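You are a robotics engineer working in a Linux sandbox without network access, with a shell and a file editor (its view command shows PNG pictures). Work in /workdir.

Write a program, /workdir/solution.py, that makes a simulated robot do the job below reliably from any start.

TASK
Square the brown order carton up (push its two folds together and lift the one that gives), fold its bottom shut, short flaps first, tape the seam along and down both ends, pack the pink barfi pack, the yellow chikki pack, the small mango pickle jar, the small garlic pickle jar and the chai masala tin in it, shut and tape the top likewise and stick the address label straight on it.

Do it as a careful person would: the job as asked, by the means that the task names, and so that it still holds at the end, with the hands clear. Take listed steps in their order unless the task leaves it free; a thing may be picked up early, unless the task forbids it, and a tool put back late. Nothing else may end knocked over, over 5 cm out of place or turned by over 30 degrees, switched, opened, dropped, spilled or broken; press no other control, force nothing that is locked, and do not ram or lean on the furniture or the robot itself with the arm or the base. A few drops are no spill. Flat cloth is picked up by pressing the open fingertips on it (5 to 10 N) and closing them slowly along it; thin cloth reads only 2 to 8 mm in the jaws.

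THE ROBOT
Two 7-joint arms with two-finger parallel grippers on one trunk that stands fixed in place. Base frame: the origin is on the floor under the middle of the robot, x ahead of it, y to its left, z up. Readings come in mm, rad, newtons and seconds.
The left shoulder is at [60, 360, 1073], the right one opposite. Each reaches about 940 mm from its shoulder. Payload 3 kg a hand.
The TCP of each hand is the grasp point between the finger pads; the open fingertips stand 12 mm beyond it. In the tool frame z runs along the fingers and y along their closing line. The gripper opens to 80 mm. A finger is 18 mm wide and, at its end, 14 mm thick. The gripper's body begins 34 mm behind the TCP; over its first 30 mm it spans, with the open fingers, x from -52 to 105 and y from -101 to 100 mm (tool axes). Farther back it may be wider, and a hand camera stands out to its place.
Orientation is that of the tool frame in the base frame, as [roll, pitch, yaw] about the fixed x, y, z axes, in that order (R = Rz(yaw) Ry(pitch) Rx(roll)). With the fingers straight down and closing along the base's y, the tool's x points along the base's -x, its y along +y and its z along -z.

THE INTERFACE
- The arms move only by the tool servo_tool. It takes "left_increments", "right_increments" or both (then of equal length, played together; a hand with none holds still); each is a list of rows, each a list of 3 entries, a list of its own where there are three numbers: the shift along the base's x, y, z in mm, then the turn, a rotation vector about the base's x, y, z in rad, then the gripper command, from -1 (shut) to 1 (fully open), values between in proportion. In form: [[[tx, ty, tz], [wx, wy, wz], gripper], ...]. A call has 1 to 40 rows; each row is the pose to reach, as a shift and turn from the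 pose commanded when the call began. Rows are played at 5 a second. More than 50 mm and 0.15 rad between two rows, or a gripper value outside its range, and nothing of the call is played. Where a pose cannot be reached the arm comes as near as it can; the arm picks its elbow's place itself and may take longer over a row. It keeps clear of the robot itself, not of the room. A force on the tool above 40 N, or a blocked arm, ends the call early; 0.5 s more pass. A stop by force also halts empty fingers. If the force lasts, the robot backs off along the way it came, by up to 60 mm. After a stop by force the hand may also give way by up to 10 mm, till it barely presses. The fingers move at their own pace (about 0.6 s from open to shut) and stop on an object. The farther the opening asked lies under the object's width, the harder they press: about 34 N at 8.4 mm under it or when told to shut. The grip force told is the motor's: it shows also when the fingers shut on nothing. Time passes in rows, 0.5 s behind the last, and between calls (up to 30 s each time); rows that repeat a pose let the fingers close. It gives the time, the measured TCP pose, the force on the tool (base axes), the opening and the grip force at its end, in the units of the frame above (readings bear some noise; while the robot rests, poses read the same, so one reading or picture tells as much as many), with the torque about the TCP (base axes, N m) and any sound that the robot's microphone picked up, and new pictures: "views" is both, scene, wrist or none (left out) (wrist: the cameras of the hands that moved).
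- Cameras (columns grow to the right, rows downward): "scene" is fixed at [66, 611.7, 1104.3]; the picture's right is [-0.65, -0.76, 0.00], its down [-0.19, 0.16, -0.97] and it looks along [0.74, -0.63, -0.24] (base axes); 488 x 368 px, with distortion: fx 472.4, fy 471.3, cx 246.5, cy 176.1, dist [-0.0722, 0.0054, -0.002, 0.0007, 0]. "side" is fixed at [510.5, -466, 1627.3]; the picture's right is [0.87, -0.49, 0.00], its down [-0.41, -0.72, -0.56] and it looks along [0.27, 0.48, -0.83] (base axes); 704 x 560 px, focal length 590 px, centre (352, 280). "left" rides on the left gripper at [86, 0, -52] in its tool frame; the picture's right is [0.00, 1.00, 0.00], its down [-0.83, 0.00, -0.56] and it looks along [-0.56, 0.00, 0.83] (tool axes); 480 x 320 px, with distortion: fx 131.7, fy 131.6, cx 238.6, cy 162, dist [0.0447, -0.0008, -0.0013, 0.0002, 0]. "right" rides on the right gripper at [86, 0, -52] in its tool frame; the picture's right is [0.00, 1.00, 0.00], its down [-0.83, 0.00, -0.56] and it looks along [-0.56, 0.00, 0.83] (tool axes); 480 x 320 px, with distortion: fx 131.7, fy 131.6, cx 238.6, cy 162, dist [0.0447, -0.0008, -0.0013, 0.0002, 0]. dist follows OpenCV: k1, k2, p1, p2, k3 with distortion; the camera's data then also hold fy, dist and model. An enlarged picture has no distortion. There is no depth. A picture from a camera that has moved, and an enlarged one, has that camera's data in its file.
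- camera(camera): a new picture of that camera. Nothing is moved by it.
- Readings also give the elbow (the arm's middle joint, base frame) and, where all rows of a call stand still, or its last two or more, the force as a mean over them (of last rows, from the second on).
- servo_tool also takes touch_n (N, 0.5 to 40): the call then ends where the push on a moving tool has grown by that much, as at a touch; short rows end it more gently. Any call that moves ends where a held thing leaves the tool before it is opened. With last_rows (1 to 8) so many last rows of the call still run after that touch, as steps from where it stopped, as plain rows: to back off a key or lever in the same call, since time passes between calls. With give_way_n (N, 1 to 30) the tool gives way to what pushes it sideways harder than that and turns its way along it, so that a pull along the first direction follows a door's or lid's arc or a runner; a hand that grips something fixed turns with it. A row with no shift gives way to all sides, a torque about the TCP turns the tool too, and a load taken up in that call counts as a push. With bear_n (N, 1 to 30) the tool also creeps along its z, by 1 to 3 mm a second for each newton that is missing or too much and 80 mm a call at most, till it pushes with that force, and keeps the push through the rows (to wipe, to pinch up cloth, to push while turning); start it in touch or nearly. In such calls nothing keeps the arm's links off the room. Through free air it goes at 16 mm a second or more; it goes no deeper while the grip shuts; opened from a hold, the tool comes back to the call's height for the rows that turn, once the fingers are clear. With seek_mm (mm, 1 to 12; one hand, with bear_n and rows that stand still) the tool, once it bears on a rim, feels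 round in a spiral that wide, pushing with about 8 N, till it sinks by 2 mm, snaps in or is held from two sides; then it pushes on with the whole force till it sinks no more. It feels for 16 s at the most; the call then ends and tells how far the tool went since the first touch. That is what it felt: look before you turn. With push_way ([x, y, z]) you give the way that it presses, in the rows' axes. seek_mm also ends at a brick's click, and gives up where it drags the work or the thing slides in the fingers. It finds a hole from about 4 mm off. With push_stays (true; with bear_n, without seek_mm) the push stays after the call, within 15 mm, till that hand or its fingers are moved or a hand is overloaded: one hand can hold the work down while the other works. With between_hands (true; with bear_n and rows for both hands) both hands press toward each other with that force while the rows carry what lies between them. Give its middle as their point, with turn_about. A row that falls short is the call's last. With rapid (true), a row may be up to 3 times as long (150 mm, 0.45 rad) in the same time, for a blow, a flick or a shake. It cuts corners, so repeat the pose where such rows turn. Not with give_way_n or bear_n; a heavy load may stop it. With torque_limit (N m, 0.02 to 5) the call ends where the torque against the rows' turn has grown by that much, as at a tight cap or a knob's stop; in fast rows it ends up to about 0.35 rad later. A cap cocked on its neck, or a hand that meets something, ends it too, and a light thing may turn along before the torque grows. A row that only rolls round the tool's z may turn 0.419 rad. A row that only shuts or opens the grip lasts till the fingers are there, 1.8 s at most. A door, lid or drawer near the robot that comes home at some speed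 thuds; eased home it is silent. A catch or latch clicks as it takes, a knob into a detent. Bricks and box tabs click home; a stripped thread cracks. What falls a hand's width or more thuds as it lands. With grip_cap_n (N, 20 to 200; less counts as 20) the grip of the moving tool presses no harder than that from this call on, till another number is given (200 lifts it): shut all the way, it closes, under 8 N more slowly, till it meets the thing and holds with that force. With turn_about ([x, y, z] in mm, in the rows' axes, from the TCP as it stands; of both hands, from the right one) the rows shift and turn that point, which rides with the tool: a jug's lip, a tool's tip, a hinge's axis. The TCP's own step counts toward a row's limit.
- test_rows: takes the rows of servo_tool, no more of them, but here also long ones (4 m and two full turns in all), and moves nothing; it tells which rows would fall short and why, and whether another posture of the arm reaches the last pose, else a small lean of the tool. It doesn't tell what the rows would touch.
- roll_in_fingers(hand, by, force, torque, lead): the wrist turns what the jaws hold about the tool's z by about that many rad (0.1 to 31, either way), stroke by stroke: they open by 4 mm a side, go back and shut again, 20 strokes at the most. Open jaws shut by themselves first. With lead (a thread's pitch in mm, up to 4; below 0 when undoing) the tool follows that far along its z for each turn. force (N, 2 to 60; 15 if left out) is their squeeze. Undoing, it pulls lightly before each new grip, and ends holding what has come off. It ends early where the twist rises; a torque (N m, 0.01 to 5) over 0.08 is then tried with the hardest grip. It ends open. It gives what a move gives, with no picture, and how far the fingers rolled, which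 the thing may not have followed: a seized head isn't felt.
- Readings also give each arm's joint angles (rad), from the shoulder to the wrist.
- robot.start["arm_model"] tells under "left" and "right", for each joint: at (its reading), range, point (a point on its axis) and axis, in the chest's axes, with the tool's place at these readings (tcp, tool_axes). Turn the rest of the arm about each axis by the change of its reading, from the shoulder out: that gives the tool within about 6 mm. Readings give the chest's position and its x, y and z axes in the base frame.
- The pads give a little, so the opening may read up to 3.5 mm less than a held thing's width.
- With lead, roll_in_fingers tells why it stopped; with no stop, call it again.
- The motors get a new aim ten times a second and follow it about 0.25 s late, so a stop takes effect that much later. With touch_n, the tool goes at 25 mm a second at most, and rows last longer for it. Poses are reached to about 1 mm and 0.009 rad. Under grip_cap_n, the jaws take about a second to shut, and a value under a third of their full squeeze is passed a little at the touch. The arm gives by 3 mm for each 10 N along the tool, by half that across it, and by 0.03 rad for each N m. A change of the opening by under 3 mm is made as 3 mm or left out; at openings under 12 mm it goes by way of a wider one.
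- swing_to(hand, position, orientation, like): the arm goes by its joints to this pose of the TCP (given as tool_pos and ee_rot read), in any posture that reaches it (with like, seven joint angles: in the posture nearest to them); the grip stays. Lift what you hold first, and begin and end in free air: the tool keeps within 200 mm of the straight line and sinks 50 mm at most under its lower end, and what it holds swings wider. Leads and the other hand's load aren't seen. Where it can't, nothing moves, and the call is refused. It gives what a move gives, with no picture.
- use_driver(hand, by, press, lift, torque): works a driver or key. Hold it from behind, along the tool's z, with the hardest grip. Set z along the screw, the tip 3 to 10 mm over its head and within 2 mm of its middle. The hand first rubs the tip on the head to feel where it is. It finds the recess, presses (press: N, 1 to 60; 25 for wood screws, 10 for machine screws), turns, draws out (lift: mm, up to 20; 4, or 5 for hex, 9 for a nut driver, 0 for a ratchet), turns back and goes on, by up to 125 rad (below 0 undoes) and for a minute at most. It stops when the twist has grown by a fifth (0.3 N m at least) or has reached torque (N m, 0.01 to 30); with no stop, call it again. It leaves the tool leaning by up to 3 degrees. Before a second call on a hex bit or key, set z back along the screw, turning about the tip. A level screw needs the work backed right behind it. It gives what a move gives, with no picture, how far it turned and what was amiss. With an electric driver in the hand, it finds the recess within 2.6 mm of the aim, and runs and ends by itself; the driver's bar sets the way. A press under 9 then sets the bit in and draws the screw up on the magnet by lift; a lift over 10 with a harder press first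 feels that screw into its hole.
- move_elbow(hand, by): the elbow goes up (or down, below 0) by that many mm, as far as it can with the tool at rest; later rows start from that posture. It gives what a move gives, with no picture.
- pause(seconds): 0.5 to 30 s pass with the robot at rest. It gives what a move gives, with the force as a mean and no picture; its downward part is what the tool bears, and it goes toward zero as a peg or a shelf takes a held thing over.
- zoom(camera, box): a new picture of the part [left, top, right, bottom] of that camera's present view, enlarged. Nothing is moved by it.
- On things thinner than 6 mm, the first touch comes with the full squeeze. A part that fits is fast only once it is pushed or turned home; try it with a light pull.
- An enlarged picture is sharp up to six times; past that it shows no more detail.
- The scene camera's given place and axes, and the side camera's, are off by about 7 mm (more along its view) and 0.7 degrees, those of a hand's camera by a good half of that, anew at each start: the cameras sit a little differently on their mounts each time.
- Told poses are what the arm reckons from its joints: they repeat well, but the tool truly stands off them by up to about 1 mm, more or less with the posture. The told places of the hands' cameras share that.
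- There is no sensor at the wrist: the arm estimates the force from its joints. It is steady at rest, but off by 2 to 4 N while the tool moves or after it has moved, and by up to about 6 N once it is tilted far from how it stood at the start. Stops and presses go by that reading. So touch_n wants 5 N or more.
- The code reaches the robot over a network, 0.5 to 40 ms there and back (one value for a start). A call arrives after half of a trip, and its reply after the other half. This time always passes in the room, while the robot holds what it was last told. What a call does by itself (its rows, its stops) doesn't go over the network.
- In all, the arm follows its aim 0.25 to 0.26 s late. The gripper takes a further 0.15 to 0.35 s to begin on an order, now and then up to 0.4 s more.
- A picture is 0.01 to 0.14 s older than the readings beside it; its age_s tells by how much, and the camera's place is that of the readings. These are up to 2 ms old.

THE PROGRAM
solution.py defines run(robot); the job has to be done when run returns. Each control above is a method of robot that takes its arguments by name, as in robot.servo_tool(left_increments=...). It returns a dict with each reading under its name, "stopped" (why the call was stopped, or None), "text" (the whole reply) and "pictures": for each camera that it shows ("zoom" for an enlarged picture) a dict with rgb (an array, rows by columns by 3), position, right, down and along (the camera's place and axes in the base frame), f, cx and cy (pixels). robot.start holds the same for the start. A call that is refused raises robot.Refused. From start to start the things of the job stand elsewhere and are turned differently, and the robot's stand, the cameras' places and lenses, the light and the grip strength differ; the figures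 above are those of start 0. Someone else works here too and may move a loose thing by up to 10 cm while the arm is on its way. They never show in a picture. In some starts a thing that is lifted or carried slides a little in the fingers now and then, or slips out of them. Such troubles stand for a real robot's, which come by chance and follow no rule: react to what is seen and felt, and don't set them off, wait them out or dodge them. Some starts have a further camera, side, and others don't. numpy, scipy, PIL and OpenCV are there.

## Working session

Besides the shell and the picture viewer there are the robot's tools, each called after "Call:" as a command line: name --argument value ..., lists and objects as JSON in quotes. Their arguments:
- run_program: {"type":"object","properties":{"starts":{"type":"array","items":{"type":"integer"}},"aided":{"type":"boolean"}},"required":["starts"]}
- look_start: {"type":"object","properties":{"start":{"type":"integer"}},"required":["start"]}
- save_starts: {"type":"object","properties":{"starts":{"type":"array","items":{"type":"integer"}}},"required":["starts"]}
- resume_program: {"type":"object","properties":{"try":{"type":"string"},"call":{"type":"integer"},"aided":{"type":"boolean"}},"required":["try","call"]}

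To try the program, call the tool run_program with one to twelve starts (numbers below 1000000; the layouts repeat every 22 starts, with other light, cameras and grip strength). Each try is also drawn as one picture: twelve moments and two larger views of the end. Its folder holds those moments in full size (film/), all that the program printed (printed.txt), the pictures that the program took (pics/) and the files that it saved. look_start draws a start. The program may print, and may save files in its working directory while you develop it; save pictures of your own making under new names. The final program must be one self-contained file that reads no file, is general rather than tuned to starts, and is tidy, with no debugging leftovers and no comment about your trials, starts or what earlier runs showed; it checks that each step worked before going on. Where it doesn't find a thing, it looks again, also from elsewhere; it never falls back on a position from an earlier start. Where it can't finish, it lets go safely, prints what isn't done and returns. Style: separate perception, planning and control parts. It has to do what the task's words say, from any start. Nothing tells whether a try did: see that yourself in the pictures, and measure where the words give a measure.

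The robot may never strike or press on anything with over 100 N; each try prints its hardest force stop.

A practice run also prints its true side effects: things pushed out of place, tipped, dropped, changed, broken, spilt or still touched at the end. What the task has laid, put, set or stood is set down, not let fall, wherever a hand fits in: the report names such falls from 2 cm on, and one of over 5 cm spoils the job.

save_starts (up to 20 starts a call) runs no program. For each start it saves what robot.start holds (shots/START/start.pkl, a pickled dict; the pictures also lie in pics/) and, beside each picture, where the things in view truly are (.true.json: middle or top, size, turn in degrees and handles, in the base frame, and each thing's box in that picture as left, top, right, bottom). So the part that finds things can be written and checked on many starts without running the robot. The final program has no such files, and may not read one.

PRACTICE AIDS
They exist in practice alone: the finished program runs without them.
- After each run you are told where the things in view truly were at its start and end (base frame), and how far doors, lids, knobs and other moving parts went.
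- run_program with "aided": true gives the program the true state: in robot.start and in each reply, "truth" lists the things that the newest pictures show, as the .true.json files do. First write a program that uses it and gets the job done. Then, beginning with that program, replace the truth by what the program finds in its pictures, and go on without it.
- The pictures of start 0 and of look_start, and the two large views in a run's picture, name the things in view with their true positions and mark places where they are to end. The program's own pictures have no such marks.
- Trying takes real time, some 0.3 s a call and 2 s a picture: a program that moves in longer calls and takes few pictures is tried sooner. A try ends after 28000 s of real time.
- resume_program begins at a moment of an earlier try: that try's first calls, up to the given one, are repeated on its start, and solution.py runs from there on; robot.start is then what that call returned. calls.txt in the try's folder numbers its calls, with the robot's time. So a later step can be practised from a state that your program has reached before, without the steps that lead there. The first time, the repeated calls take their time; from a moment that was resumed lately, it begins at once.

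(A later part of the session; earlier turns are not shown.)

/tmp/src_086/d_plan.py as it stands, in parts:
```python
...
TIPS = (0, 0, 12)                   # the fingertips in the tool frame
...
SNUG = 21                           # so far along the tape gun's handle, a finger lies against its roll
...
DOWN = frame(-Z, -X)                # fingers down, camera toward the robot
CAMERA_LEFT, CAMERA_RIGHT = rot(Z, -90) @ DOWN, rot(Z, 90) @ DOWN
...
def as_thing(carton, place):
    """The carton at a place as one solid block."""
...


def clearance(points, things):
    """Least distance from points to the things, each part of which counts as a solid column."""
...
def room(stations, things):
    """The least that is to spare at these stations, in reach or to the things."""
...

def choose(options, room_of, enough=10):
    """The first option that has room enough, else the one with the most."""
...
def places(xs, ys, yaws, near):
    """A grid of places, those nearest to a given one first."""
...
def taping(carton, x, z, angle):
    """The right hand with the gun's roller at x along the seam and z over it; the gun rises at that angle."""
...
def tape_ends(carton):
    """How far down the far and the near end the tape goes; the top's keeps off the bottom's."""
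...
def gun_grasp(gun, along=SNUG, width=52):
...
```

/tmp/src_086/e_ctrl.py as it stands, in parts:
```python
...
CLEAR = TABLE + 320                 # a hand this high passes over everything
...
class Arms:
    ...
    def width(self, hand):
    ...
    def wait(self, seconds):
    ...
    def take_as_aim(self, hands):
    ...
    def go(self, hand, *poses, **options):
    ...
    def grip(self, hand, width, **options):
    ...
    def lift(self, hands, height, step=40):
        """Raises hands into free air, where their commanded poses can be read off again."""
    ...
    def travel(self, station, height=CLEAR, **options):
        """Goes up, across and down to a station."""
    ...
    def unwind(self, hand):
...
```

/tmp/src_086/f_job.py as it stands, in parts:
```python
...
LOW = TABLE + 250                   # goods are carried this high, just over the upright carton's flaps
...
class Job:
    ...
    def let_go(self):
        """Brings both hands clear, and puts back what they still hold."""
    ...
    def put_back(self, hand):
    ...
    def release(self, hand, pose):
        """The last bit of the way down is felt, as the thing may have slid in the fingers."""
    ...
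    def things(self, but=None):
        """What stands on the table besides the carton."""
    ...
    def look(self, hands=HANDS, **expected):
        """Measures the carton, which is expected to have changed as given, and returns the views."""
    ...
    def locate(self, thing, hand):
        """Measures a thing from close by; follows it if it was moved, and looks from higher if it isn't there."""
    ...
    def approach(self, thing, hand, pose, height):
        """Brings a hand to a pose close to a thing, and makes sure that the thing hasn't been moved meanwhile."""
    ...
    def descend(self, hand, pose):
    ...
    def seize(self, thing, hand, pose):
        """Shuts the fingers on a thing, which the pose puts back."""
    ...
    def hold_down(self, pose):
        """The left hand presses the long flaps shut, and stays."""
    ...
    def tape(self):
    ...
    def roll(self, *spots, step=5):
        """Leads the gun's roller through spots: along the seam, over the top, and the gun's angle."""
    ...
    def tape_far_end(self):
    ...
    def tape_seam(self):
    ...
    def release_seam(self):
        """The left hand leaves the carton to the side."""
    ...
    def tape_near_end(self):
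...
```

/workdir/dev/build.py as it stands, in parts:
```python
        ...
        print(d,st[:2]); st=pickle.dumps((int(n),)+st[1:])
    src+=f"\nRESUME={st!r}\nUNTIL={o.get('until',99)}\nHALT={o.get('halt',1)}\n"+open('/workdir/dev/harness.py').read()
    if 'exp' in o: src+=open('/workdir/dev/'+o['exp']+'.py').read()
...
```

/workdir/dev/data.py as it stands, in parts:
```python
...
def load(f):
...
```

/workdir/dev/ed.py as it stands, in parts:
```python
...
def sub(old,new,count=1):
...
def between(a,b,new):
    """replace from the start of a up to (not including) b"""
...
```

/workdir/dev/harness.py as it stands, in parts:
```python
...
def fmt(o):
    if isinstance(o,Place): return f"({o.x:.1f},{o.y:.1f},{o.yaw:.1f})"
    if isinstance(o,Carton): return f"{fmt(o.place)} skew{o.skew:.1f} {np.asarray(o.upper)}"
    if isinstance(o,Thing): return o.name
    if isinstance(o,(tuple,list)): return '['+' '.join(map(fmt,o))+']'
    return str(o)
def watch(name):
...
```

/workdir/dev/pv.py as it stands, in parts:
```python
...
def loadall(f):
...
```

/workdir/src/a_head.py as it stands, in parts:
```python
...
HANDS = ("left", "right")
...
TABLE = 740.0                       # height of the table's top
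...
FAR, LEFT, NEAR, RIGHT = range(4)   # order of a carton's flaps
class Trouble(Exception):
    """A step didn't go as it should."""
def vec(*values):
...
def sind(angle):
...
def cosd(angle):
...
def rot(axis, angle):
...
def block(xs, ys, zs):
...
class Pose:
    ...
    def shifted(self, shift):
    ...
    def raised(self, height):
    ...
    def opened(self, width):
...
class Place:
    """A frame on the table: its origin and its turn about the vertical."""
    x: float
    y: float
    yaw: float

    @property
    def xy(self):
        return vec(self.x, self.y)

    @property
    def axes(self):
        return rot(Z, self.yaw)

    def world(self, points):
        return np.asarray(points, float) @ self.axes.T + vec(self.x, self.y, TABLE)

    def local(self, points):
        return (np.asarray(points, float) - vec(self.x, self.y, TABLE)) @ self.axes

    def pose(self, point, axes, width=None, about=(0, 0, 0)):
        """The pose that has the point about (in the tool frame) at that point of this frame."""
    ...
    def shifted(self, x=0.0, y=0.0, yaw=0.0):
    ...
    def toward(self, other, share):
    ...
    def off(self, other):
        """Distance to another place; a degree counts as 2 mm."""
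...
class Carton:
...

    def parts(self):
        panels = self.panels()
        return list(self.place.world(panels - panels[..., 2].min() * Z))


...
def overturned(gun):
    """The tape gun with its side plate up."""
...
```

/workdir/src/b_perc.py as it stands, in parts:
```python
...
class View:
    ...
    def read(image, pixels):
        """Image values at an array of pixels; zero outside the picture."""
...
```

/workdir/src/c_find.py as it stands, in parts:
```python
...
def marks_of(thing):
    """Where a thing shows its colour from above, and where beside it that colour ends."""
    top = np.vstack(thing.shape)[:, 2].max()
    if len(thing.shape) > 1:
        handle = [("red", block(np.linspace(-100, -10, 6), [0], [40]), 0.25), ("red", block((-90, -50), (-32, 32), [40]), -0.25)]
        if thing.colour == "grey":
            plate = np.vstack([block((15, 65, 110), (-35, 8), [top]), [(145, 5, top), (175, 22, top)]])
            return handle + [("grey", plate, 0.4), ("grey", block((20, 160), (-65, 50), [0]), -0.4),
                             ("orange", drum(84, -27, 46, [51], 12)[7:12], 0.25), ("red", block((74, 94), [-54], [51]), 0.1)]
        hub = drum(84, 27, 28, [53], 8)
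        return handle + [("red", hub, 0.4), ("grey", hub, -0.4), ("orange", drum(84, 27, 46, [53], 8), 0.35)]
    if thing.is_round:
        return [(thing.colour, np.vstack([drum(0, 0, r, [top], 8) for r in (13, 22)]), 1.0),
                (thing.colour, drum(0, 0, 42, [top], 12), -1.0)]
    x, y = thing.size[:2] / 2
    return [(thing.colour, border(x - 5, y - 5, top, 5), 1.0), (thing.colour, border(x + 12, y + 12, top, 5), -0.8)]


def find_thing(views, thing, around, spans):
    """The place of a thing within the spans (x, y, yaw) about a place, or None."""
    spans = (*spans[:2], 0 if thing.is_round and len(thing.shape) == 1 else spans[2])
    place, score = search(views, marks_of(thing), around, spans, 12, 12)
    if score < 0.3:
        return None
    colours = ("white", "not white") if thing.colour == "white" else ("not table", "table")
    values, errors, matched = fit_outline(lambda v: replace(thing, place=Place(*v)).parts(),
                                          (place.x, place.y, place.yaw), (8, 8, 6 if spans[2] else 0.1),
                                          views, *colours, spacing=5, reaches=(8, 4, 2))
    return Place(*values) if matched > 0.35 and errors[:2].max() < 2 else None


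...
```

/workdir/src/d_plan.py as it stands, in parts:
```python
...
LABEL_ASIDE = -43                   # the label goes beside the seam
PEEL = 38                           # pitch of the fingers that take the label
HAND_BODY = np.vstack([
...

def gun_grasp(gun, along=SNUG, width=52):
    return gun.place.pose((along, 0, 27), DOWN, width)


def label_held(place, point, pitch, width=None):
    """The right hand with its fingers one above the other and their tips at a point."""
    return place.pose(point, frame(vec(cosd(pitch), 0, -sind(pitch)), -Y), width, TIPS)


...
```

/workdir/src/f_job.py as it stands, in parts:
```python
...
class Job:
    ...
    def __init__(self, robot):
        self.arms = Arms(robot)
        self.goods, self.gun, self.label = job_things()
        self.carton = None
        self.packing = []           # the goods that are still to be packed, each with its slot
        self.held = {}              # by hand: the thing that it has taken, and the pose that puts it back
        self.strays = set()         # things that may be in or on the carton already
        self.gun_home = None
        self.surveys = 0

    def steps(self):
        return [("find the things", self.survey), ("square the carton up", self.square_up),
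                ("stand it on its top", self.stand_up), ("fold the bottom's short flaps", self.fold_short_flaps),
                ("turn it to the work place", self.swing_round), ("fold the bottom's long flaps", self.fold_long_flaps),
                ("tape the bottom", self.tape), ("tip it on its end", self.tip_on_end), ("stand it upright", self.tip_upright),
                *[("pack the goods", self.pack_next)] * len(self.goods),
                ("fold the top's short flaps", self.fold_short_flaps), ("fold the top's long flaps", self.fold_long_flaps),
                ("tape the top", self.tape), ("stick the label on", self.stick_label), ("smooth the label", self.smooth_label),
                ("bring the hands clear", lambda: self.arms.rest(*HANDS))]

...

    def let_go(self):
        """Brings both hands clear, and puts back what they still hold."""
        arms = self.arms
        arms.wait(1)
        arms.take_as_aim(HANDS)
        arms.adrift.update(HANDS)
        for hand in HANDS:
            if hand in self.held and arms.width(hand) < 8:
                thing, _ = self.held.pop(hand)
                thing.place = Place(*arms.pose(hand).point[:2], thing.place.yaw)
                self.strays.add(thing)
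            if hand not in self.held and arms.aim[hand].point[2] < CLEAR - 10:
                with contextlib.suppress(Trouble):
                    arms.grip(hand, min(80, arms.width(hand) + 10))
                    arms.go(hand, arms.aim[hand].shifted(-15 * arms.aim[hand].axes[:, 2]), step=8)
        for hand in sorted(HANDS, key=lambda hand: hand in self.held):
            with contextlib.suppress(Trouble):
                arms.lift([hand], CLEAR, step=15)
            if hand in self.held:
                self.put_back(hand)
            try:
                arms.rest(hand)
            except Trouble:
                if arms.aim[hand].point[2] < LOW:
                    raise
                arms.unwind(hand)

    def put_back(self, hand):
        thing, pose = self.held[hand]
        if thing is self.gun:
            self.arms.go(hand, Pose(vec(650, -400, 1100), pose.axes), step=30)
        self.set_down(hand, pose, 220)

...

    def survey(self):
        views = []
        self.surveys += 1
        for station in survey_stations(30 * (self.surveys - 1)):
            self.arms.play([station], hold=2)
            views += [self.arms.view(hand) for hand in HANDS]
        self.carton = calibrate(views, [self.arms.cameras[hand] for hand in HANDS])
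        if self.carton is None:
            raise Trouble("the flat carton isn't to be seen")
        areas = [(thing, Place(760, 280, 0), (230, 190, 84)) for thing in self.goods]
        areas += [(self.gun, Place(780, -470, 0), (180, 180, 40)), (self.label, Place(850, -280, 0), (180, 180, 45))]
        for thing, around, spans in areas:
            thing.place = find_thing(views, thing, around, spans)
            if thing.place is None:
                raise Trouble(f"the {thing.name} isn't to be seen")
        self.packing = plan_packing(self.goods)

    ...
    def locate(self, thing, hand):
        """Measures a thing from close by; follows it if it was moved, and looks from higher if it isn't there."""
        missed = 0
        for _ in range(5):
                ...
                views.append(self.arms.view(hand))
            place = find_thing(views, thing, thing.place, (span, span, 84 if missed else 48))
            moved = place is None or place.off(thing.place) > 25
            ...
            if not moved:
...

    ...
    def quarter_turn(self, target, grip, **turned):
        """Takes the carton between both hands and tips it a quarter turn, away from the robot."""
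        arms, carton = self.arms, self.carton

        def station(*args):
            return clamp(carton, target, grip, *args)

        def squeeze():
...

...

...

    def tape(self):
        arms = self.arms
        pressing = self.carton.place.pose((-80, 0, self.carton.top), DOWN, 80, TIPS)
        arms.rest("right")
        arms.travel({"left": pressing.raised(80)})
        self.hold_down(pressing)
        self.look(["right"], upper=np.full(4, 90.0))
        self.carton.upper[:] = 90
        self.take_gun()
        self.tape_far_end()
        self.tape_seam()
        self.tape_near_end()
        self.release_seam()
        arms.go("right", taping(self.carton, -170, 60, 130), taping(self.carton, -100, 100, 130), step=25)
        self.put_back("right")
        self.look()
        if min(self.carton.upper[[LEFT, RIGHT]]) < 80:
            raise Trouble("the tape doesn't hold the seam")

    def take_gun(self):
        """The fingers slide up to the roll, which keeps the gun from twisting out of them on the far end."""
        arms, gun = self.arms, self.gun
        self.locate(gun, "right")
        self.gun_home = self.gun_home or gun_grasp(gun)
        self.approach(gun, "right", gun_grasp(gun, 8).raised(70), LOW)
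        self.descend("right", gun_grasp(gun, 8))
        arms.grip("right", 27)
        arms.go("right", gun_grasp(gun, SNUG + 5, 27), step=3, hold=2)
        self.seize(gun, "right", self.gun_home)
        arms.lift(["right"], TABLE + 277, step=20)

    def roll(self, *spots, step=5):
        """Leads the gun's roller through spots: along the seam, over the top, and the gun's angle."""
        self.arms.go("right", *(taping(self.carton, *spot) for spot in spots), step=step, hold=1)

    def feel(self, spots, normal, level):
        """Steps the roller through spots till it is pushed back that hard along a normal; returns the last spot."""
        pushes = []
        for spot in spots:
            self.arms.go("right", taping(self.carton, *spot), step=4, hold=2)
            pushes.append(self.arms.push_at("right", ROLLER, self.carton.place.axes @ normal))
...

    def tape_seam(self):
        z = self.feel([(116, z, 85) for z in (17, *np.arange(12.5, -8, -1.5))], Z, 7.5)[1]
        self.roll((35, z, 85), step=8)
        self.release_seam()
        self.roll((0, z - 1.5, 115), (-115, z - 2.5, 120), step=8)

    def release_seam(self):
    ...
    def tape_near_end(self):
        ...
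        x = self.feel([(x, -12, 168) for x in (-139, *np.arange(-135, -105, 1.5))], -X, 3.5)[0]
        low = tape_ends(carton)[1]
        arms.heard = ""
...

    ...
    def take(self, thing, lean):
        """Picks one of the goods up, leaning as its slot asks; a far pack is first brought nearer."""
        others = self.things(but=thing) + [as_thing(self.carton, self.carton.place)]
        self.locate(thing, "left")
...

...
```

```bash
cd /workdir/dev; python3 - <<'E'
from ed import *
sub('''[0], [40]), 0.25), ("red", block((-90, -50), (-32, 32), [40]), -0.25)]''','''[0], [40]), 0.3), ("red", block((-90, -50), (-32, 32), [40]), -0.25)]''')
sub('''    def parts(self):
        return [self.place.world(part) for part in self.shape]
''','''    @property
    def is_gun(self):
        return len(self.shape) > 1

    def parts(self):
        return [self.place.world(part) for part in self.shape]
''')
sub('''    if len(thing.shape) > 1:
        handle''','''    if thing.is_gun:
        handle''')
sub('''0 if thing.is_round and len(thing.shape) == 1 else spans[2])''','''0 if thing.is_round else spans[2])''')
sub('''    if score < 0.3:
        return None''','''    if score < (0.7 if thing.is_gun and len(views) > 1 else 0.3):       # half a gun looks alike on either side
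        return None''')
sub('''(span, span, 84 if missed else 48))''','''(span, span, min(48 + 36 * missed, 180)))''')
between('def gun_grasp(','def label_held','''def gun_grasp(place, along=SNUG, pitch=0, width=52):
    """The right hand about the handle of the gun at a place, with the fingers pitched toward its roller."""
    return place.pose((along, 0, 27), rot(Y, -pitch) @ DOWN, width)


def plan_gun_rest(gun, near, others):
    """A place for the gun, the given one if that does, from which it can be taken from straight above."""
    def room_at(place):
        spare = room([{"right": gun_grasp(place, along)} for along in (8, SNUG + 5)], others)
        return spare if place is near else min(spare - 10, clearance(np.vstack(replace(gun, place=place).parts()), others) - 15)

    return choose([near] + places(np.arange(680, 801, 15), np.arange(-530, -399, 15), (0, 12), near), room_at, 2)


def plan_gun_shift(gun, target, others):
    """Where along its handle and at what pitch the gun can be held both where it lies and at a target."""
    return choose(((8, 0), (-10, 12), (-30, 25), (-60, 30)),
                  lambda grasp: room([{"right": gun_grasp(place, *grasp)} for place in (gun.place, target)], others))


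def somersault(place):
    """The way of a hand that has the overturned gun by its butt.

    The gun is swung till it hangs past the vertical; its roller then stands while it is lowered to lie at the place.
    """
    def at(angle, pitch):
        point = vec(202 + 290 * cosd(angle), 0, 290 * sind(angle) + 28 * abs(cosd(angle)))
        return place.pose(point, rot(Y, -pitch) @ rot(Z, 180) @ DOWN)

    return [at(110, 30).raised(45), at(90, 60).raised(30),
            *(at(angle, np.interp(angle, (90, 120, 180), (60, 90, 40))) for angle in range(90, 181, 10))]


''')
sub('''PEEL = 38 ''','''BUTT = -88                          # so far along it, the handle's end is held
PEEL = 38 ''')
between('    def tape(self):','    def roll(self','''    def tape(self):
        arms = self.arms
        if not self.tape_laid:
            pressing = self.carton.place.pose((-80, 0, self.carton.top), DOWN, 80, TIPS)
            arms.rest("right")
            arms.travel({"left": pressing.raised(80)})
            self.hold_down(pressing)
            self.look(["right"], upper=np.full(4, 90.0))
            self.carton.upper[:] = 90
            self.take_gun()
            self.tape_far_end()
            self.tape_seam()
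            self.tape_near_end()
            self.tape_laid = True
            self.release_seam()
            arms.go("right", taping(self.carton, -170, 60, 130), taping(self.carton, -100, 100, 130), step=25)
            self.put_back("right")
        self.look()
        self.tape_laid = False
        if min(self.carton.upper[[LEFT, RIGHT]]) < 80:
            raise Trouble("the tape doesn't hold the seam")

    def locate_gun(self):
        """A gun that has fallen on its other side is turned over again."""
        try:
            self.locate(self.gun, "right")
        except Trouble:
            self.turn_over(overturned(self.gun))
            self.locate(self.gun, "right")

    def turn_over(self, gun):
        arms = self.arms
        self.locate(gun, "right")
        grasp, free = gun_grasp(gun.place, BUTT, 30), Place(665, -535, 0)
        way = somersault(free)
        arms.travel({"right": grasp.raised(70)}, LOW)
        self.descend("right", grasp)
        self.seize(self.gun, "right", grasp)
        arms.lift(["right"], CLEAR, step=20)
        arms.go("right", *way[:-1], step=15, turn=5)
        self.release("right", way[-1].opened(52))
        arms.go("right", arms.aim["right"].raised(70), step=20)
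        self.gun.place = free

    def shift_gun(self, target):
        """Moves the gun just over the table; leaning, the hand reaches farther than it does for taping."""
        arms, gun = self.arms, self.gun
        grasp = plan_gun_shift(gun, target, self.obstacles(but=gun))
        start = gun_grasp(gun.place, *grasp)
        arms.travel({"right": start.raised(70)}, LOW)
        self.descend("right", start)
        self.seize(gun, "right", start)
        arms.go("right", *(gun_grasp(gun.place.toward(target, share), *grasp, 0).raised(10) for share in np.linspace(0, 1, 5)),
                step=8, turn=3)
        self.release("right", gun_grasp(target, *grasp))
        arms.go("right", arms.aim["right"].raised(70), step=20)
        gun.place = target
        self.locate(gun, "right")

    def return_gun(self):
        self.locate_gun()
        if self.gun.place.off(self.gun_home) > 25:
            self.arms.rest("left")
            self.shift_gun(self.gun_home)
        if self.gun.place.off(self.gun_home) > 25:
            raise Trouble("the tape gun isn't in its place")

    def take_gun(self):
        """The fingers slide up to the roll, which keeps the gun from twisting out of them on the far end."""
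        arms, gun = self.arms, self.gun
        self.locate_gun()
        self.gun_home = self.gun_home or gun.place
        rest = plan_gun_rest(gun, self.gun_home, self.obstacles(but=gun))
        if plan_gun_rest(gun, gun.place, self.obstacles(but=gun)) is not gun.place:
            self.shift_gun(rest)
        self.approach(gun, "right", gun_grasp(gun.place, 8).raised(70), LOW)
        self.descend("right", gun_grasp(gun.place, 8))
        arms.grip("right", 27)
        arms.go("right", gun_grasp(gun.place, SNUG + 5, width=27), step=3, hold=2)
        self.seize(gun, "right", gun_grasp(rest, SNUG + 5))
        arms.lift(["right"], TABLE + 277, step=20)

''')
sub('''        self.gun_home = None
''','''        self.gun_home = None
        self.tape_laid = False      # on the seam in hand, and not yet checked
''')
sub('''("tape the bottom", self.tape), ("tip it on its end", self.tip_on_end), ("stand it upright", self.tip_upright),''',
    '''("tape the bottom", self.tape), ("put the tape gun back", self.return_gun),
                ("tip it on its end", self.tip_on_end), ("stand it upright", self.tip_upright),''')
sub('''("tape the top", self.tape), ("stick the label on", self.stick_label), ("smooth the label", self.smooth_label),''',
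    '''("tape the top", self.tape), ("put the tape gun back", self.return_gun),
                ("stick the label on", self.stick_label), ("smooth the label", self.smooth_label),''')
sub('''    def survey(self):''','''    def obstacles(self, but=None):
        return self.things(but) + [as_thing(self.carton, self.carton.place)]

    def survey(self):''')
sub('''self.things(but=thing) + [as_thing(self.carton, self.carton.place)]''','''self.obstacles(but=thing)''')
# near end: hold earlier
sub('''        self.roll((0, z - 1.5, 115), (-115, z - 2.5, 120), step=8)
''','''        self.roll((0, z - 1.5, 115), (-50, z - 2, 117), step=8)
        pressing = self.carton.place.pose((30, 60, self.carton.top + 4), rot(X, -25) @ CAMERA_LEFT, 80, TIPS)
        self.arms.go("left", pressing.shifted(self.carton.place.axes @ (0, 140, 85)), pressing.raised(35), step=25)
        self.hold_down(pressing)
        self.roll((-115, z - 2.5, 120), step=8)
''')
sub('''    def tape_seam(self):
''','''    def tape_seam(self):
        """The left hand makes way for the gun, and holds the carton again before the roller's push can tip it."""
''')
sub('''        arms, carton = self.arms, self.carton
        pressing = carton.place.pose((30, 60, carton.top + 4), rot(X, -25) @ CAMERA_LEFT, 80, TIPS)
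        arms.go("left", pressing.shifted(carton.place.axes @ (0, 140, 85)), pressing.raised(35), step=25)
        self.hold_down(pressing)
''','''        arms = self.arms
''')
sub('''        low = tape_ends(carton)[1]''','''        low = tape_ends(self.carton)[1]''')
between('    def let_go(self):','    def put_back','''    def let_go(self):
        """Puts back what the hands still hold, while the carton may yet be held down, and brings both clear."""
        arms = self.arms
        arms.wait(1)
        arms.take_as_aim(HANDS)
        arms.adrift.update(HANDS)
        for hand, (thing, _) in list(self.held.items()):
            if arms.width(hand) < 8:
                del self.held[hand]
                thing.place = Place(*arms.pose(hand).point[:2], thing.place.yaw)
                self.strays.add(thing)
            else:
                with contextlib.suppress(Trouble):
                    arms.lift([hand], CLEAR, step=15)
                self.put_back(hand)
        for hand in HANDS:
            if arms.aim[hand].point[2] < CLEAR - 10:
                with contextlib.suppress(Trouble):
                    arms.grip(hand, min(80, arms.width(hand) + 10))
                    arms.go(hand, arms.aim[hand].shifted(-15 * arms.aim[hand].axes[:, 2]), step=8)
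        for hand in HANDS:
            with contextlib.suppress(Trouble):
                arms.lift([hand], CLEAR, step=15)
            try:
                arms.rest(hand)
            except Trouble:
                if arms.aim[hand].point[2] < LOW:
                    raise
                arms.unwind(hand)

''')
E
cat > x9.py <<'E'
def experiment(j):
    j.gun_home=Place(760.4,-487.7,6.2); j.gun.place=Place(781,-483,6); j.arms.adrift.update(HANDS)
    j.look(upper=np.full(4,90.))
    j.return_gun()
E
python3 build.py resume=086_start18:198 exp=x9; grep -n "#19[4-9] " ../runs/086_start18/log.txt | cut -c1-120
```

```text
/workdir/runs/086_start18 (121, 6)
193:#194 t484 let_go>lift r[ 782.1 -484.  1060.5] F[0.7 1.9 1. ] w10.0 
194:#195 t487 rest>travel r[ 519.6 -380.2 1079.9] F[-1.9 -0.2  1.6] w10.0 
195:#196 t489 rest>unwind l[ 520.3  300.  1080. ] F[ 0.5 -1.   0.3] w79.8 r[ 520.  -380.4 1079.9] F[-1.   1.6  1.2] w10.
196:#197 t492 look_afresh>travel l[ 636.5   69.  1111.6] F[ 0.  -1.2  1.1] w79.8 r[ 689.1 -187.3 1111.4] F[ 1.6 -1.   0.
200:== 6 tape the bottom #199 t492
```

Call:
resume_program --try "086_start18" --call 198 --aided true

```text
start 18: the program crashed; ended at 574 s after 46 calls; force stops 0; side effects: order tape gun is still touched; picture: runs/088_start18/film.png
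truly, at the start (base frame, mm): brown order carton middle [721.0, 49.0, 742.0], turned -96.0 degrees; pink barfi pack middle [762.0, 328.0, 758.0], turned -18.0 degrees; brown order carton inside top [676.0, 54.0, 828.0], turned -96.0 degrees; yellow chikki pack middle [885.0, 264.0, 755.0], turned 29.0 degrees; small mango pickle jar middle [636.0, 245.0, 761.0], turned -109.0 degrees; small garlic pickle jar middle [616.0, 360.0, 761.0], turned -112.0 degrees; chai masala tin middle [735.0, 230.0, 761.0], turned -99.0 degrees; address label middle [895.0, -228.0, 815.0], turned -109.0 degrees; brown order carton back wall middle [704.0, -120.0, 752.0], turned to 178.0 degrees (shut 90.0, open 0.0); brown order carton back bottom flap middle [611.0, -110.0, 752.0], turned to 0.0 degrees (shut 90.0, open 0.0); brown order carton right wall middle [701.0, -155.0, 745.0], turned to 2.0 degrees (shut 90.0, open 0.0); brown order carton right bottom flap middle [611.0, -146.0, 745.0], turned to -0.0 degrees (shut 90.0, open 0.0); brown order carton back top flap middle [797.0, -129.0, 752.0], turned to 0.0 degrees (shut 90.0, open 0.0); brown order carton right top flap middle [790.0, -163.0, 745.0], turned to -0.0 degrees (shut 90.0, open 0.0); brown order carton left bottom flap middle [635.0, 93.0, 749.0], turned to 0.0 degrees (shut 90.0, open 0.0); brown order carton front bottom flap middle [627.0, 59.0, 742.0], turned to 0.0 degrees (shut 90.0, open 0.0)
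truly, at the end (base frame, mm): brown order carton middle [640.0, -143.0, 876.0], turned -20.0 degrees; pink barfi pack middle [762.0, 328.0, 758.0], turned -18.0 degrees; brown order carton inside top [670.0, -61.0, 921.0], turned -20.0 degrees; yellow chikki pack middle [885.0, 264.0, 755.0], turned 29.0 degrees; small mango pickle jar middle [636.0, 245.0, 761.0], turned -109.0 degrees; small garlic pickle jar middle [616.0, 360.0, 761.0], turned -112.0 degrees; chai masala tin middle [735.0, 230.0, 761.0], turned -99.0 degrees; address label middle [895.0, -228.0, 815.0], turned -109.0 degrees; red tape gun middle [853.0, -518.0, 896.0], turned 1.0 degrees; brown order carton back bottom flap middle [686.0, -20.0, 927.0], turned to 90.2 degrees (shut 90.0, open 0.0); brown order carton left bottom flap middle [597.0, -34.0, 923.0], turned to 90.0 degrees (shut 90.0, open 0.0); brown order carton back wall middle [701.0, 20.0, 876.0], turned to 90.3 degrees (shut 90.0, open 0.0); brown order carton front bottom flap middle [655.0, -102.0, 927.0], turned to 90.2 degrees (shut 90.0, open 0.0); brown order carton left wall middle [557.0, -19.0, 876.0], turned to 89.7 degrees (shut 90.0, open 0.0); brown order carton right wall middle [785.0, -104.0, 876.0], turned to 89.7 degrees (shut 90.0, open 0.0); brown order carton back top flap middle [701.0, 20.0, 783.0], turned to 0.6 degrees (shut 90.0, open 0.0)
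truly, parts that move: brown order carton back wall turns from 90 (shut) to 0 (open) degrees: 178 at the start, 47.4 to 178 on the way, 90.3 at the end; brown order carton back bottom flap turns from 90 (shut) to 0 (open) degrees: 0 at the start, -0.2 to 90.3 on the way, 90.2 at the end; brown order carton right wall turns from 90 (shut) to 0 (open) degrees: 2 at the start, 2 to 132.6 on the way, 89.7 at the end; brown order carton right bottom flap turns from 90 (shut) to 0 (open) degrees: -0 at the start, -0 to 115.4 on the way, 90 at the end; brown order carton back top flap turns from 90 (shut) to 0 (open) degrees: 0 at the start, -1.1 to 4.1 on the way, 0.6 at the end; brown order carton right top flap turns from 90 (shut) to 0 (open) degrees: -0 at the start, -0 to 1 on the way, 0.9 at the end; brown order carton left bottom flap turns from 90 (shut) to 0 (open) degrees: 0 at the start, 0 to 116.1 on the way, 90 at the end; brown order carton front bottom flap turns from 90 (shut) to 0 (open) degrees: 0 at the start, -0.2 to 90.3 on the way, 90.2 at the end
Traceback (most recent call last):
  File "solution.py", line 1533, in locate_gun
    self.locate(self.gun, "right")
    ~~~~~~~~~~~^^^^^^^^^^^^^^^^^^^
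  File "solution.py", line 1323, in locate
    raise Trouble(f"the {thing.name} isn't to be seen")
<run_path>.Trouble: the tape gun isn't to be seen

During handling of the above exception, another exception occurred:

Traceback (most recent call last):
  File "solution.py", line 1916, in run
    try: _run(spy)
         ~~~~^^^^^
  File "solution.py", line 1795, in run
    steps = job.steps()
  File "solution.py", line 1902, in steps
    s.arms.aim={h:s.arms.pose(h) for h in HANDS}; s.index=s.first; experiment(s); raise Stop()
                                                                   ~~~~~~~~~~^^^
  File "solution.py", line 1926, in experiment
    j.return_gun()
    ~~~~~~~~~~~~^^
  File "solution.py", line 1568, in return_gun
    self.locate_gun()
    ~~~~~~~~~~~~~~~^^
  File "solution.py", line 1535, in locate_gun
    self.turn_over(overturned(self.gun))
    ~~~~~~~~~~~~~~^^^^^^^^^^^^^^^^^^^^^^
  File "solution.py", line 1547, in turn_over
    arms.go("right", *way[:-1], step=15, turn=5)
    ~~~~~~~^^^^^^^^^^^^^^^^^^^^^^^^^^^^^^^^^^^^^
  File "solution.py", line 1115, in go
    return self.play([{hand: pose} for pose in poses], **options)
           ~~~~~~~~~^^^^^^^^^^^^^^^^^^^^^^^^^^^^^^^^^^^^^^^^^^^^^
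  File "solution.py", line 1107, in play
    raise Trouble(stopped or "a pose is out of reach")
<run_path>.Trouble: a pose is out of reach
```

```bash
cd /workdir/dev; python3 lg.py 088 "" 330 | tail -16; python3 - <<'E'
from pv import *
for x in loadall('/workdir/runs/088_start18/q.pk')[-5:]: print(x[0],x[3])
import pickle
s=pickle.load(open('/workdir/shots/0/start.pkl','rb')); print([j['range'] for j in s['arm_model']['right']['joints']] if 'joints' in s['arm_model']['right'] else s['arm_model']['right'])
E
```

```text
 find_carton -> (670.2,-61.5,-20.9) skew89.8 [90. 87.5 90. 89.5] | C[640.0, -143.0, 876.0]y-20.0t90 in[670.0, -61.0, 921.0]y-20.0 fbof=90 bbof=90 lbof=90 rbof=90 bwa=90 lwa=90 rwa=90
 find_thing tape gun -> None | [723.0, -574.0, 767.0]y59.0t176
 find_thing tape gun -> None | [723.0, -574.0, 767.0]y59.0t176
 find_thing tape gun -> None | [723.0, -574.0, 767.0]y59.0t176
 find_thing tape gun -> None |
 find_thing tape gun -> None |
 find_thing tape gun -> None | [723.0, -574.0, 767.0]y59.0t176
 find_thing tape gun -> (682.4,-605.6,58.0) | [723.0, -574.0, 767.0]y59.0t176
 find_thing tape gun -> (683.3,-605.0,58.4) | [723.0, -574.0, 767.0]y59.0t176
#239 turn_over>travel r[637.7 -680.6 838.] F[-1.2 0.6 1.3] w51.6 
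#240 turn_over>descend r[636.7 -680.3 767.] F[-0.1 0.2 2.2] w51.6 
#241 seize>grip r[636.7 -680.3 767.1] F[-0.2 0. 2.2] w22.0 g23.5 M[0.01, 0.17, 0.07] 
#242 turn_over>lift r[637.1 -680.2 1060.1] F[0.5 0. -3.8] w21.8 M[0.0, 0.38, -0.2] 
#243 locate_gun>turn_over r[816.5 -534.6 1030.6] F[1.9 -0.3 -3.7] w22.0 M[0.27, 0.56, 0.1] 
#244 locate_gun>turn_over r[799.1 -535.9 1028.4] F[-0.7 1. -2.9] w22.0 M[0.28, 0.51, -0.12] right hand out of reach, approached as far as the arm can: row 2 (row 2: joint 6, 7 at its end (1 is at the shoulder); short by 7.0 mm and 0.035 rad)

240 [-0.602, 0.827, -0.003, 1.66, 0.745, 0.836, -2.18]
241 [-0.602, 0.827, -0.003, 1.66, 0.745, 0.836, -2.18]
242 [-0.565, 0.38, -0.089, 1.614, 0.579, 1.262, -1.876]
243 [-0.747, 0.733, 0.532, 1.834, -0.368, -0.508, -3.26]
244 [-0.967, 0.836, 0.834, 1.922, -0.199, -0.571, -3.627]
{'at': [0.41277, -0.02705, 0.11135, 2.26299, 0.00401, 0.90513, 0.52116], 'range': [[-2.86234, 2.86234], [-1.72788, 1.72788], [-2.86234, 2.86234], [0.10472, 3.03687], [-2.86234, 2.86234], [-0.57596, 3.12414], [-3.64774, 2.07694]], 'point': [[60.0, -360.0, 0.0], [60.0, -360.0, 0.0], [52.2, -363.4, 315.9], [123.6, -322.2, 318.1], [429.5, -146.0, 146.0], [429.5, -146.0, 146.0], [505.8, -102.1, 39.0]], 'axis': [[0.0, 0.0, 1.0], [-0.4011, 0.916, 0.0], [-0.0248, -0.0108, 0.9996], [-0.5004, 0.8658, -0.003], [0.6821, 0.392, -0.6173], [-0.4982, 0.8671, 0.0001], [0.0002, 0.0003, -1.0]], 'slides': [False, False, False, False, False, False, False], 'tcp': [505.8, -102.1, -61.0], 'tool_axes': [[-1.0, -0.0004, -0.0002], [-0.0004, 1.0, 0.0003], [0.0002, 0.0003, -1.0]]}
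```

```bash
cd /workdir/dev; python3 - <<'E'
from ed import *
sub('Place(665, -535, 0)','Place(645, -520, 90)')
sub('''        grasp = plan_gun_shift(gun, target, self.obstacles(but=gun))
        start = gun_grasp(gun.place, *grasp)
        arms.travel({"right": start.raised(70)}, LOW)
        self.descend("right", start)
        self.seize(gun, "right", start)
        arms.go("right", *(gun_grasp(gun.place.toward(target, share), *grasp, 0).raised(10) for share in np.linspace(0, 1, 5)),
                step=8, turn=3)
        self.release("right", gun_grasp(target, *grasp))
''','''        start, *way, end = plan_gun_shift(gun, target, self.obstacles(but=gun))
        arms.travel({"right": start.raised(70)}, LOW)
        self.descend("right", start)
        self.seize(gun, "right", start)
        arms.go("right", *way, step=8, turn=3)
        self.release("right", end)
''')
between('def plan_gun_shift','def somersault','''def plan_gun_shift(gun, target, others):
    """The hand's way with the gun to a target: just over the table, or over the label feeder if that is in between."""
    grasp = choose(((8, 0), (-10, 12), (-30, 25), (-60, 30)),
                   lambda grasp: room([{"right": gun_grasp(place, *grasp)} for place in (gun.place, target)], others))
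    way = [gun.place.toward(target, share) for share in np.linspace(0, 1, 7)]
    spare = min(clearance(np.vstack(replace(gun, place=place).parts()), others) for place in way[1:-1])
    start, end = gun_grasp(gun.place, *grasp), gun_grasp(target, *grasp)
    return [start, *(gun_grasp(place, *grasp, 0).raised(10 if spare > 10 else 95) for place in way), end.raised(10).opened(0), end]


''')
E
python3 build.py resume=086_start18:198 exp=x9
```

```text
/workdir/runs/086_start18 (121, 6)
```

Call:
resume_program --try "086_start18" --call 198 --aided true

```text
start 18: the program ran to its end; ended at 627 s after 70 calls; force stops 0; side effects: none; picture: runs/089_start18/film.png
truly, at the start (base frame, mm): brown order carton middle [721.0, 49.0, 742.0], turned -96.0 degrees; pink barfi pack middle [762.0, 328.0, 758.0], turned -18.0 degrees; brown order carton inside top [676.0, 54.0, 828.0], turned -96.0 degrees; yellow chikki pack middle [885.0, 264.0, 755.0], turned 29.0 degrees; small mango pickle jar middle [636.0, 245.0, 761.0], turned -109.0 degrees; small garlic pickle jar middle [616.0, 360.0, 761.0], turned -112.0 degrees; chai masala tin middle [735.0, 230.0, 761.0], turned -99.0 degrees; address label middle [895.0, -228.0, 815.0], turned -109.0 degrees; brown order carton back wall middle [704.0, -120.0, 752.0], turned to 178.0 degrees (shut 90.0, open 0.0); brown order carton back bottom flap middle [611.0, -110.0, 752.0], turned to 0.0 degrees (shut 90.0, open 0.0); brown order carton right wall middle [701.0, -155.0, 745.0], turned to 2.0 degrees (shut 90.0, open 0.0); brown order carton right bottom flap middle [611.0, -146.0, 745.0], turned to -0.0 degrees (shut 90.0, open 0.0); brown order carton back top flap middle [797.0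, -129.0, 752.0], turned to 0.0 degrees (shut 90.0, open 0.0); brown order carton right top flap middle [790.0, -163.0, 745.0], turned to -0.0 degrees (shut 90.0, open 0.0); brown order carton left bottom flap middle [635.0, 93.0, 749.0], turned to 0.0 degrees (shut 90.0, open 0.0); brown order carton front bottom flap middle [627.0, 59.0, 742.0], turned to 0.0 degrees (shut 90.0, open 0.0)
truly, at the end (base frame, mm): brown order carton middle [640.0, -143.0, 876.0], turned -20.0 degrees; pink barfi pack middle [762.0, 328.0, 758.0], turned -18.0 degrees; brown order carton inside top [670.0, -61.0, 921.0], turned -20.0 degrees; yellow chikki pack middle [885.0, 264.0, 755.0], turned 29.0 degrees; small mango pickle jar middle [636.0, 245.0, 761.0], turned -109.0 degrees; small garlic pickle jar middle [616.0, 360.0, 761.0], turned -112.0 degrees; chai masala tin middle [735.0, 230.0, 761.0], turned -99.0 degrees; address label middle [895.0, -228.0, 815.0], turned -109.0 degrees; red tape gun middle [805.0, -465.0, 769.0], turned 6.0 degrees; label feeder middle [920.0, -236.0, 777.0], turned -109.0 degrees; brown order carton right wall middle [785.0, -104.0, 876.0], turned to 89.7 degrees (shut 90.0, open 0.0); brown order carton right bottom flap middle [745.0, -89.0, 923.0], turned to 90.0 degrees (shut 90.0, open 0.0); brown order carton left bottom flap middle [597.0, -34.0, 923.0], turned to 90.0 degrees (shut 90.0, open 0.0); brown order carton left wall middle [557.0, -19.0, 876.0], turned to 89.7 degrees (shut 90.0, open 0.0); brown order carton front bottom flap middle [655.0, -102.0, 927.0], turned to 90.2 degrees (shut 90.0, open 0.0); brown order carton back wall middle [701.0, 20.0, 876.0], turned to 90.3 degrees (shut 90.0, open 0.0)
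truly, parts that move: brown order carton back wall turns from 90 (shut) to 0 (open) degrees: 178 at the start, 90.3 to 178 on the way, 90.3 at the end; brown order carton back bottom flap turns from 90 (shut) to 0 (open) degrees: 0 at the start, 0 to 90.2 on the way, 90.2 at the end; brown order carton right wall turns from 90 (shut) to 0 (open) degrees: 2 at the start, 2 to 89.7 on the way, 89.7 at the end; brown order carton right bottom flap turns from 90 (shut) to 0 (open) degrees: -0 at the start, -0 to 90 on the way, 90 at the end; brown order carton back top flap turns from 90 (shut) to 0 (open) degrees: 0 at the start, 0 to 0.6 on the way, 0.6 at the end; brown order carton right top flap turns from 90 (shut) to 0 (open) degrees: -0 at the start, -0 to 0.8 on the way, 0.8 at the end; brown order carton left bottom flap turns from 90 (shut) to 0 (open) degrees: 0 at the start, 0 to 90 on the way, 90 at the end; brown order carton front bottom flap turns from 90 (shut) to 0 (open) degrees: 0 at the start, 0 to 90.2 on the way, 90.2 at the end
```

```bash
cd /workdir/dev; python3 lg.py - "turn_over" 300 | tail -26; python3 - <<'E'
from pv import *
d=sorted(glob.glob('/workdir/runs/*'))[-1]
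for x in loadall(d+'/q.pk'):
    if 'turn_over' in x[1]: print(x[0],x[3])
E
```

```text
 [-1. , 0.2, 0.],
 [0. , 0. , -1.]]), width=0) Pose(point=array([689.8, -495.7, 777.]), axes=array([[-0.5, -0.9, 0.],
 [-0.9, 0.5, 0.],
 [0. , 0. , -1.]]), width=0) Pose(point=array([710., -493., 777.]), axes=array([[-0.7, -0.7, 0.],
 [-0.7, 0.7, 0.],
 [0. , 0. , -1.]]), width=0) Pose(point=array([729.8, -490.7, 777.]), axes=array([[-0.8, -0.6, 0.],
 [-0.6, 0.8, 0.],
 [0. , 0. , -1.]]), width=0) Pose(point=array([749.3, -488.7, 777.]), axes=array([[-0.9, -0.3, 0.],
 [-0.3, 0.9, 0.],
 [0. , 0. , -1.]]), width=0) Pose(point=array([768.4, -486.8, 777.]), axes=array([[-1. , -0.1, 0.],
 [-0.1, 1. , 0.],
 [0. , 0. , -1.]]), width=0) Pose(point=array([768.4, -486.8, 777.]), axes=array([[-1. , -0.1, 0.],
 [-0.1, 1. , 0.],
 [0. , 0. , -1.]]), width=0) Pose(point=array([768.4, -486.8, 767.]), axes=array([[-1. , -0.1, 0.],
 [-0.1, 1. , 0.],
 [0. , 0. , -1.]]), width=52)] 0.0s
#256 shift_gun>travel r[648.8 -502.9 837.2] F[0.4 -0.9 -0.3] w52.0 
#257 shift_gun>descend r[648.8 -502. 767.4] F[1. -0.5 1.3] w52.0 
#258 seize>grip r[648.8 -501.9 767.2] F[0.5 0.3 1.5] w22.0 g23.8 M[-0.2, 0.25, -0.04] 
#259 return_gun>shift_gun r[768.6 -487. 777.] F[0.2 -1. -3.4] w22.0 M[-0.07, 0.22, 0.0] 
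#260 shift_gun>release r[767.8 -486.7 767.4] F[0.2 -0.8 -1.6] w22.0 M[0.15, 0.28, 0.04] 
#261 release>grip r[768.2 -486.7 766.9] F[-0.2 -0.6 1.1] w52.0 g0.0 
#262 return_gun>shift_gun r[767.9 -486.7 837.2] F[0.3 -0.6 1.4] w52.0 
 find_thing tape gun -> (760.2,-488.0,6.4) | [805.0, -465.0, 769.0]y6.0t0
== end #268 t626

225 [0.037, 0.639, -0.272, 1.459, 0.248, 0.876, -0.311]
228 [-0.169, 0.791, -0.028, 1.148, 0.119, 1.185, -1.454]
231 [0.03, 0.635, -0.279, 1.342, 0.218, 1.066, -0.283]
233 [-0.14, 0.73, -0.063, 1.148, 0.079, 1.26, -1.429]
235 [-0.058, 0.312, -0.281, 1.836, 0.162, 0.89, -0.421]
237 [-0.222, 0.457, -0.101, 1.593, 0.084, 1.094, -1.571]
239 [-0.581, 0.689, -0.037, 1.703, 0.712, 0.925, -2.121]
240 [-0.599, 0.829, -0.007, 1.656, 0.742, 0.841, -2.18]
241 [-0.597, 0.829, -0.007, 1.656, 0.744, 0.84, -2.18]
242 [-0.567, 0.384, -0.086, 1.611, 0.578, 1.264, -1.878]
243 [-0.168, 0.305, -0.049, 1.922, 1.042, 1.422, 0.895]
244 [-0.387, 0.925, -0.281, 1.395, 0.88, 1.534, 0.581]
245 [-0.307, 0.969, -0.332, 1.44, 0.883, 1.363, 0.548]
246 [-0.304, 0.969, -0.335, 1.44, 0.88, 1.361, 0.555]
247 [-0.29, 0.834, -0.356, 1.492, 0.836, 1.424, 0.604]
```

```bash
cd /workdir/dev; python3 - <<'E'
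s=open('harness.py').read()
s=s.replace("    if isinstance(o,Thing): return o.name\n","    if isinstance(o,Thing): return o.name\n    if isinstance(o,Pose): return str(o.point.round())\n")
open('harness.py','w').write(s)
E
cat > tr.py <<'E'
import sys,glob,re
# tr.py RUNPREFIX: troubles and notable events of each try
for d in sorted(glob.glob(f'/workdir/runs/{sys.argv[1]}*')):
    try: L=open(d+'/log.txt').read().split('\n')
    except FileNotFoundError: print(d[-12:],open(d+'/printed.txt').read()[:600]); continue
    o=[]; step=''
    for i,l in enumerate(L):
        if l.startswith('=='): step=l.split()[1]
        if l.startswith('!!'):
            p=next(x for x in L[i::-1] if x.startswith('#')); o.append(f"[{step} {' '.join(p.split()[:3])}] {l[3:70]}")
    n=sum('plan_gun_shift' in l for l in L); sn=sum(l.count('snap') for l in L)
    print(d.split('/')[-1],L[-2][:30],f'shifts{n} snaps{sn}'); [print('    ',x) for x in o]
E
python3 build.py halt=0
```

```text
(no output)
```

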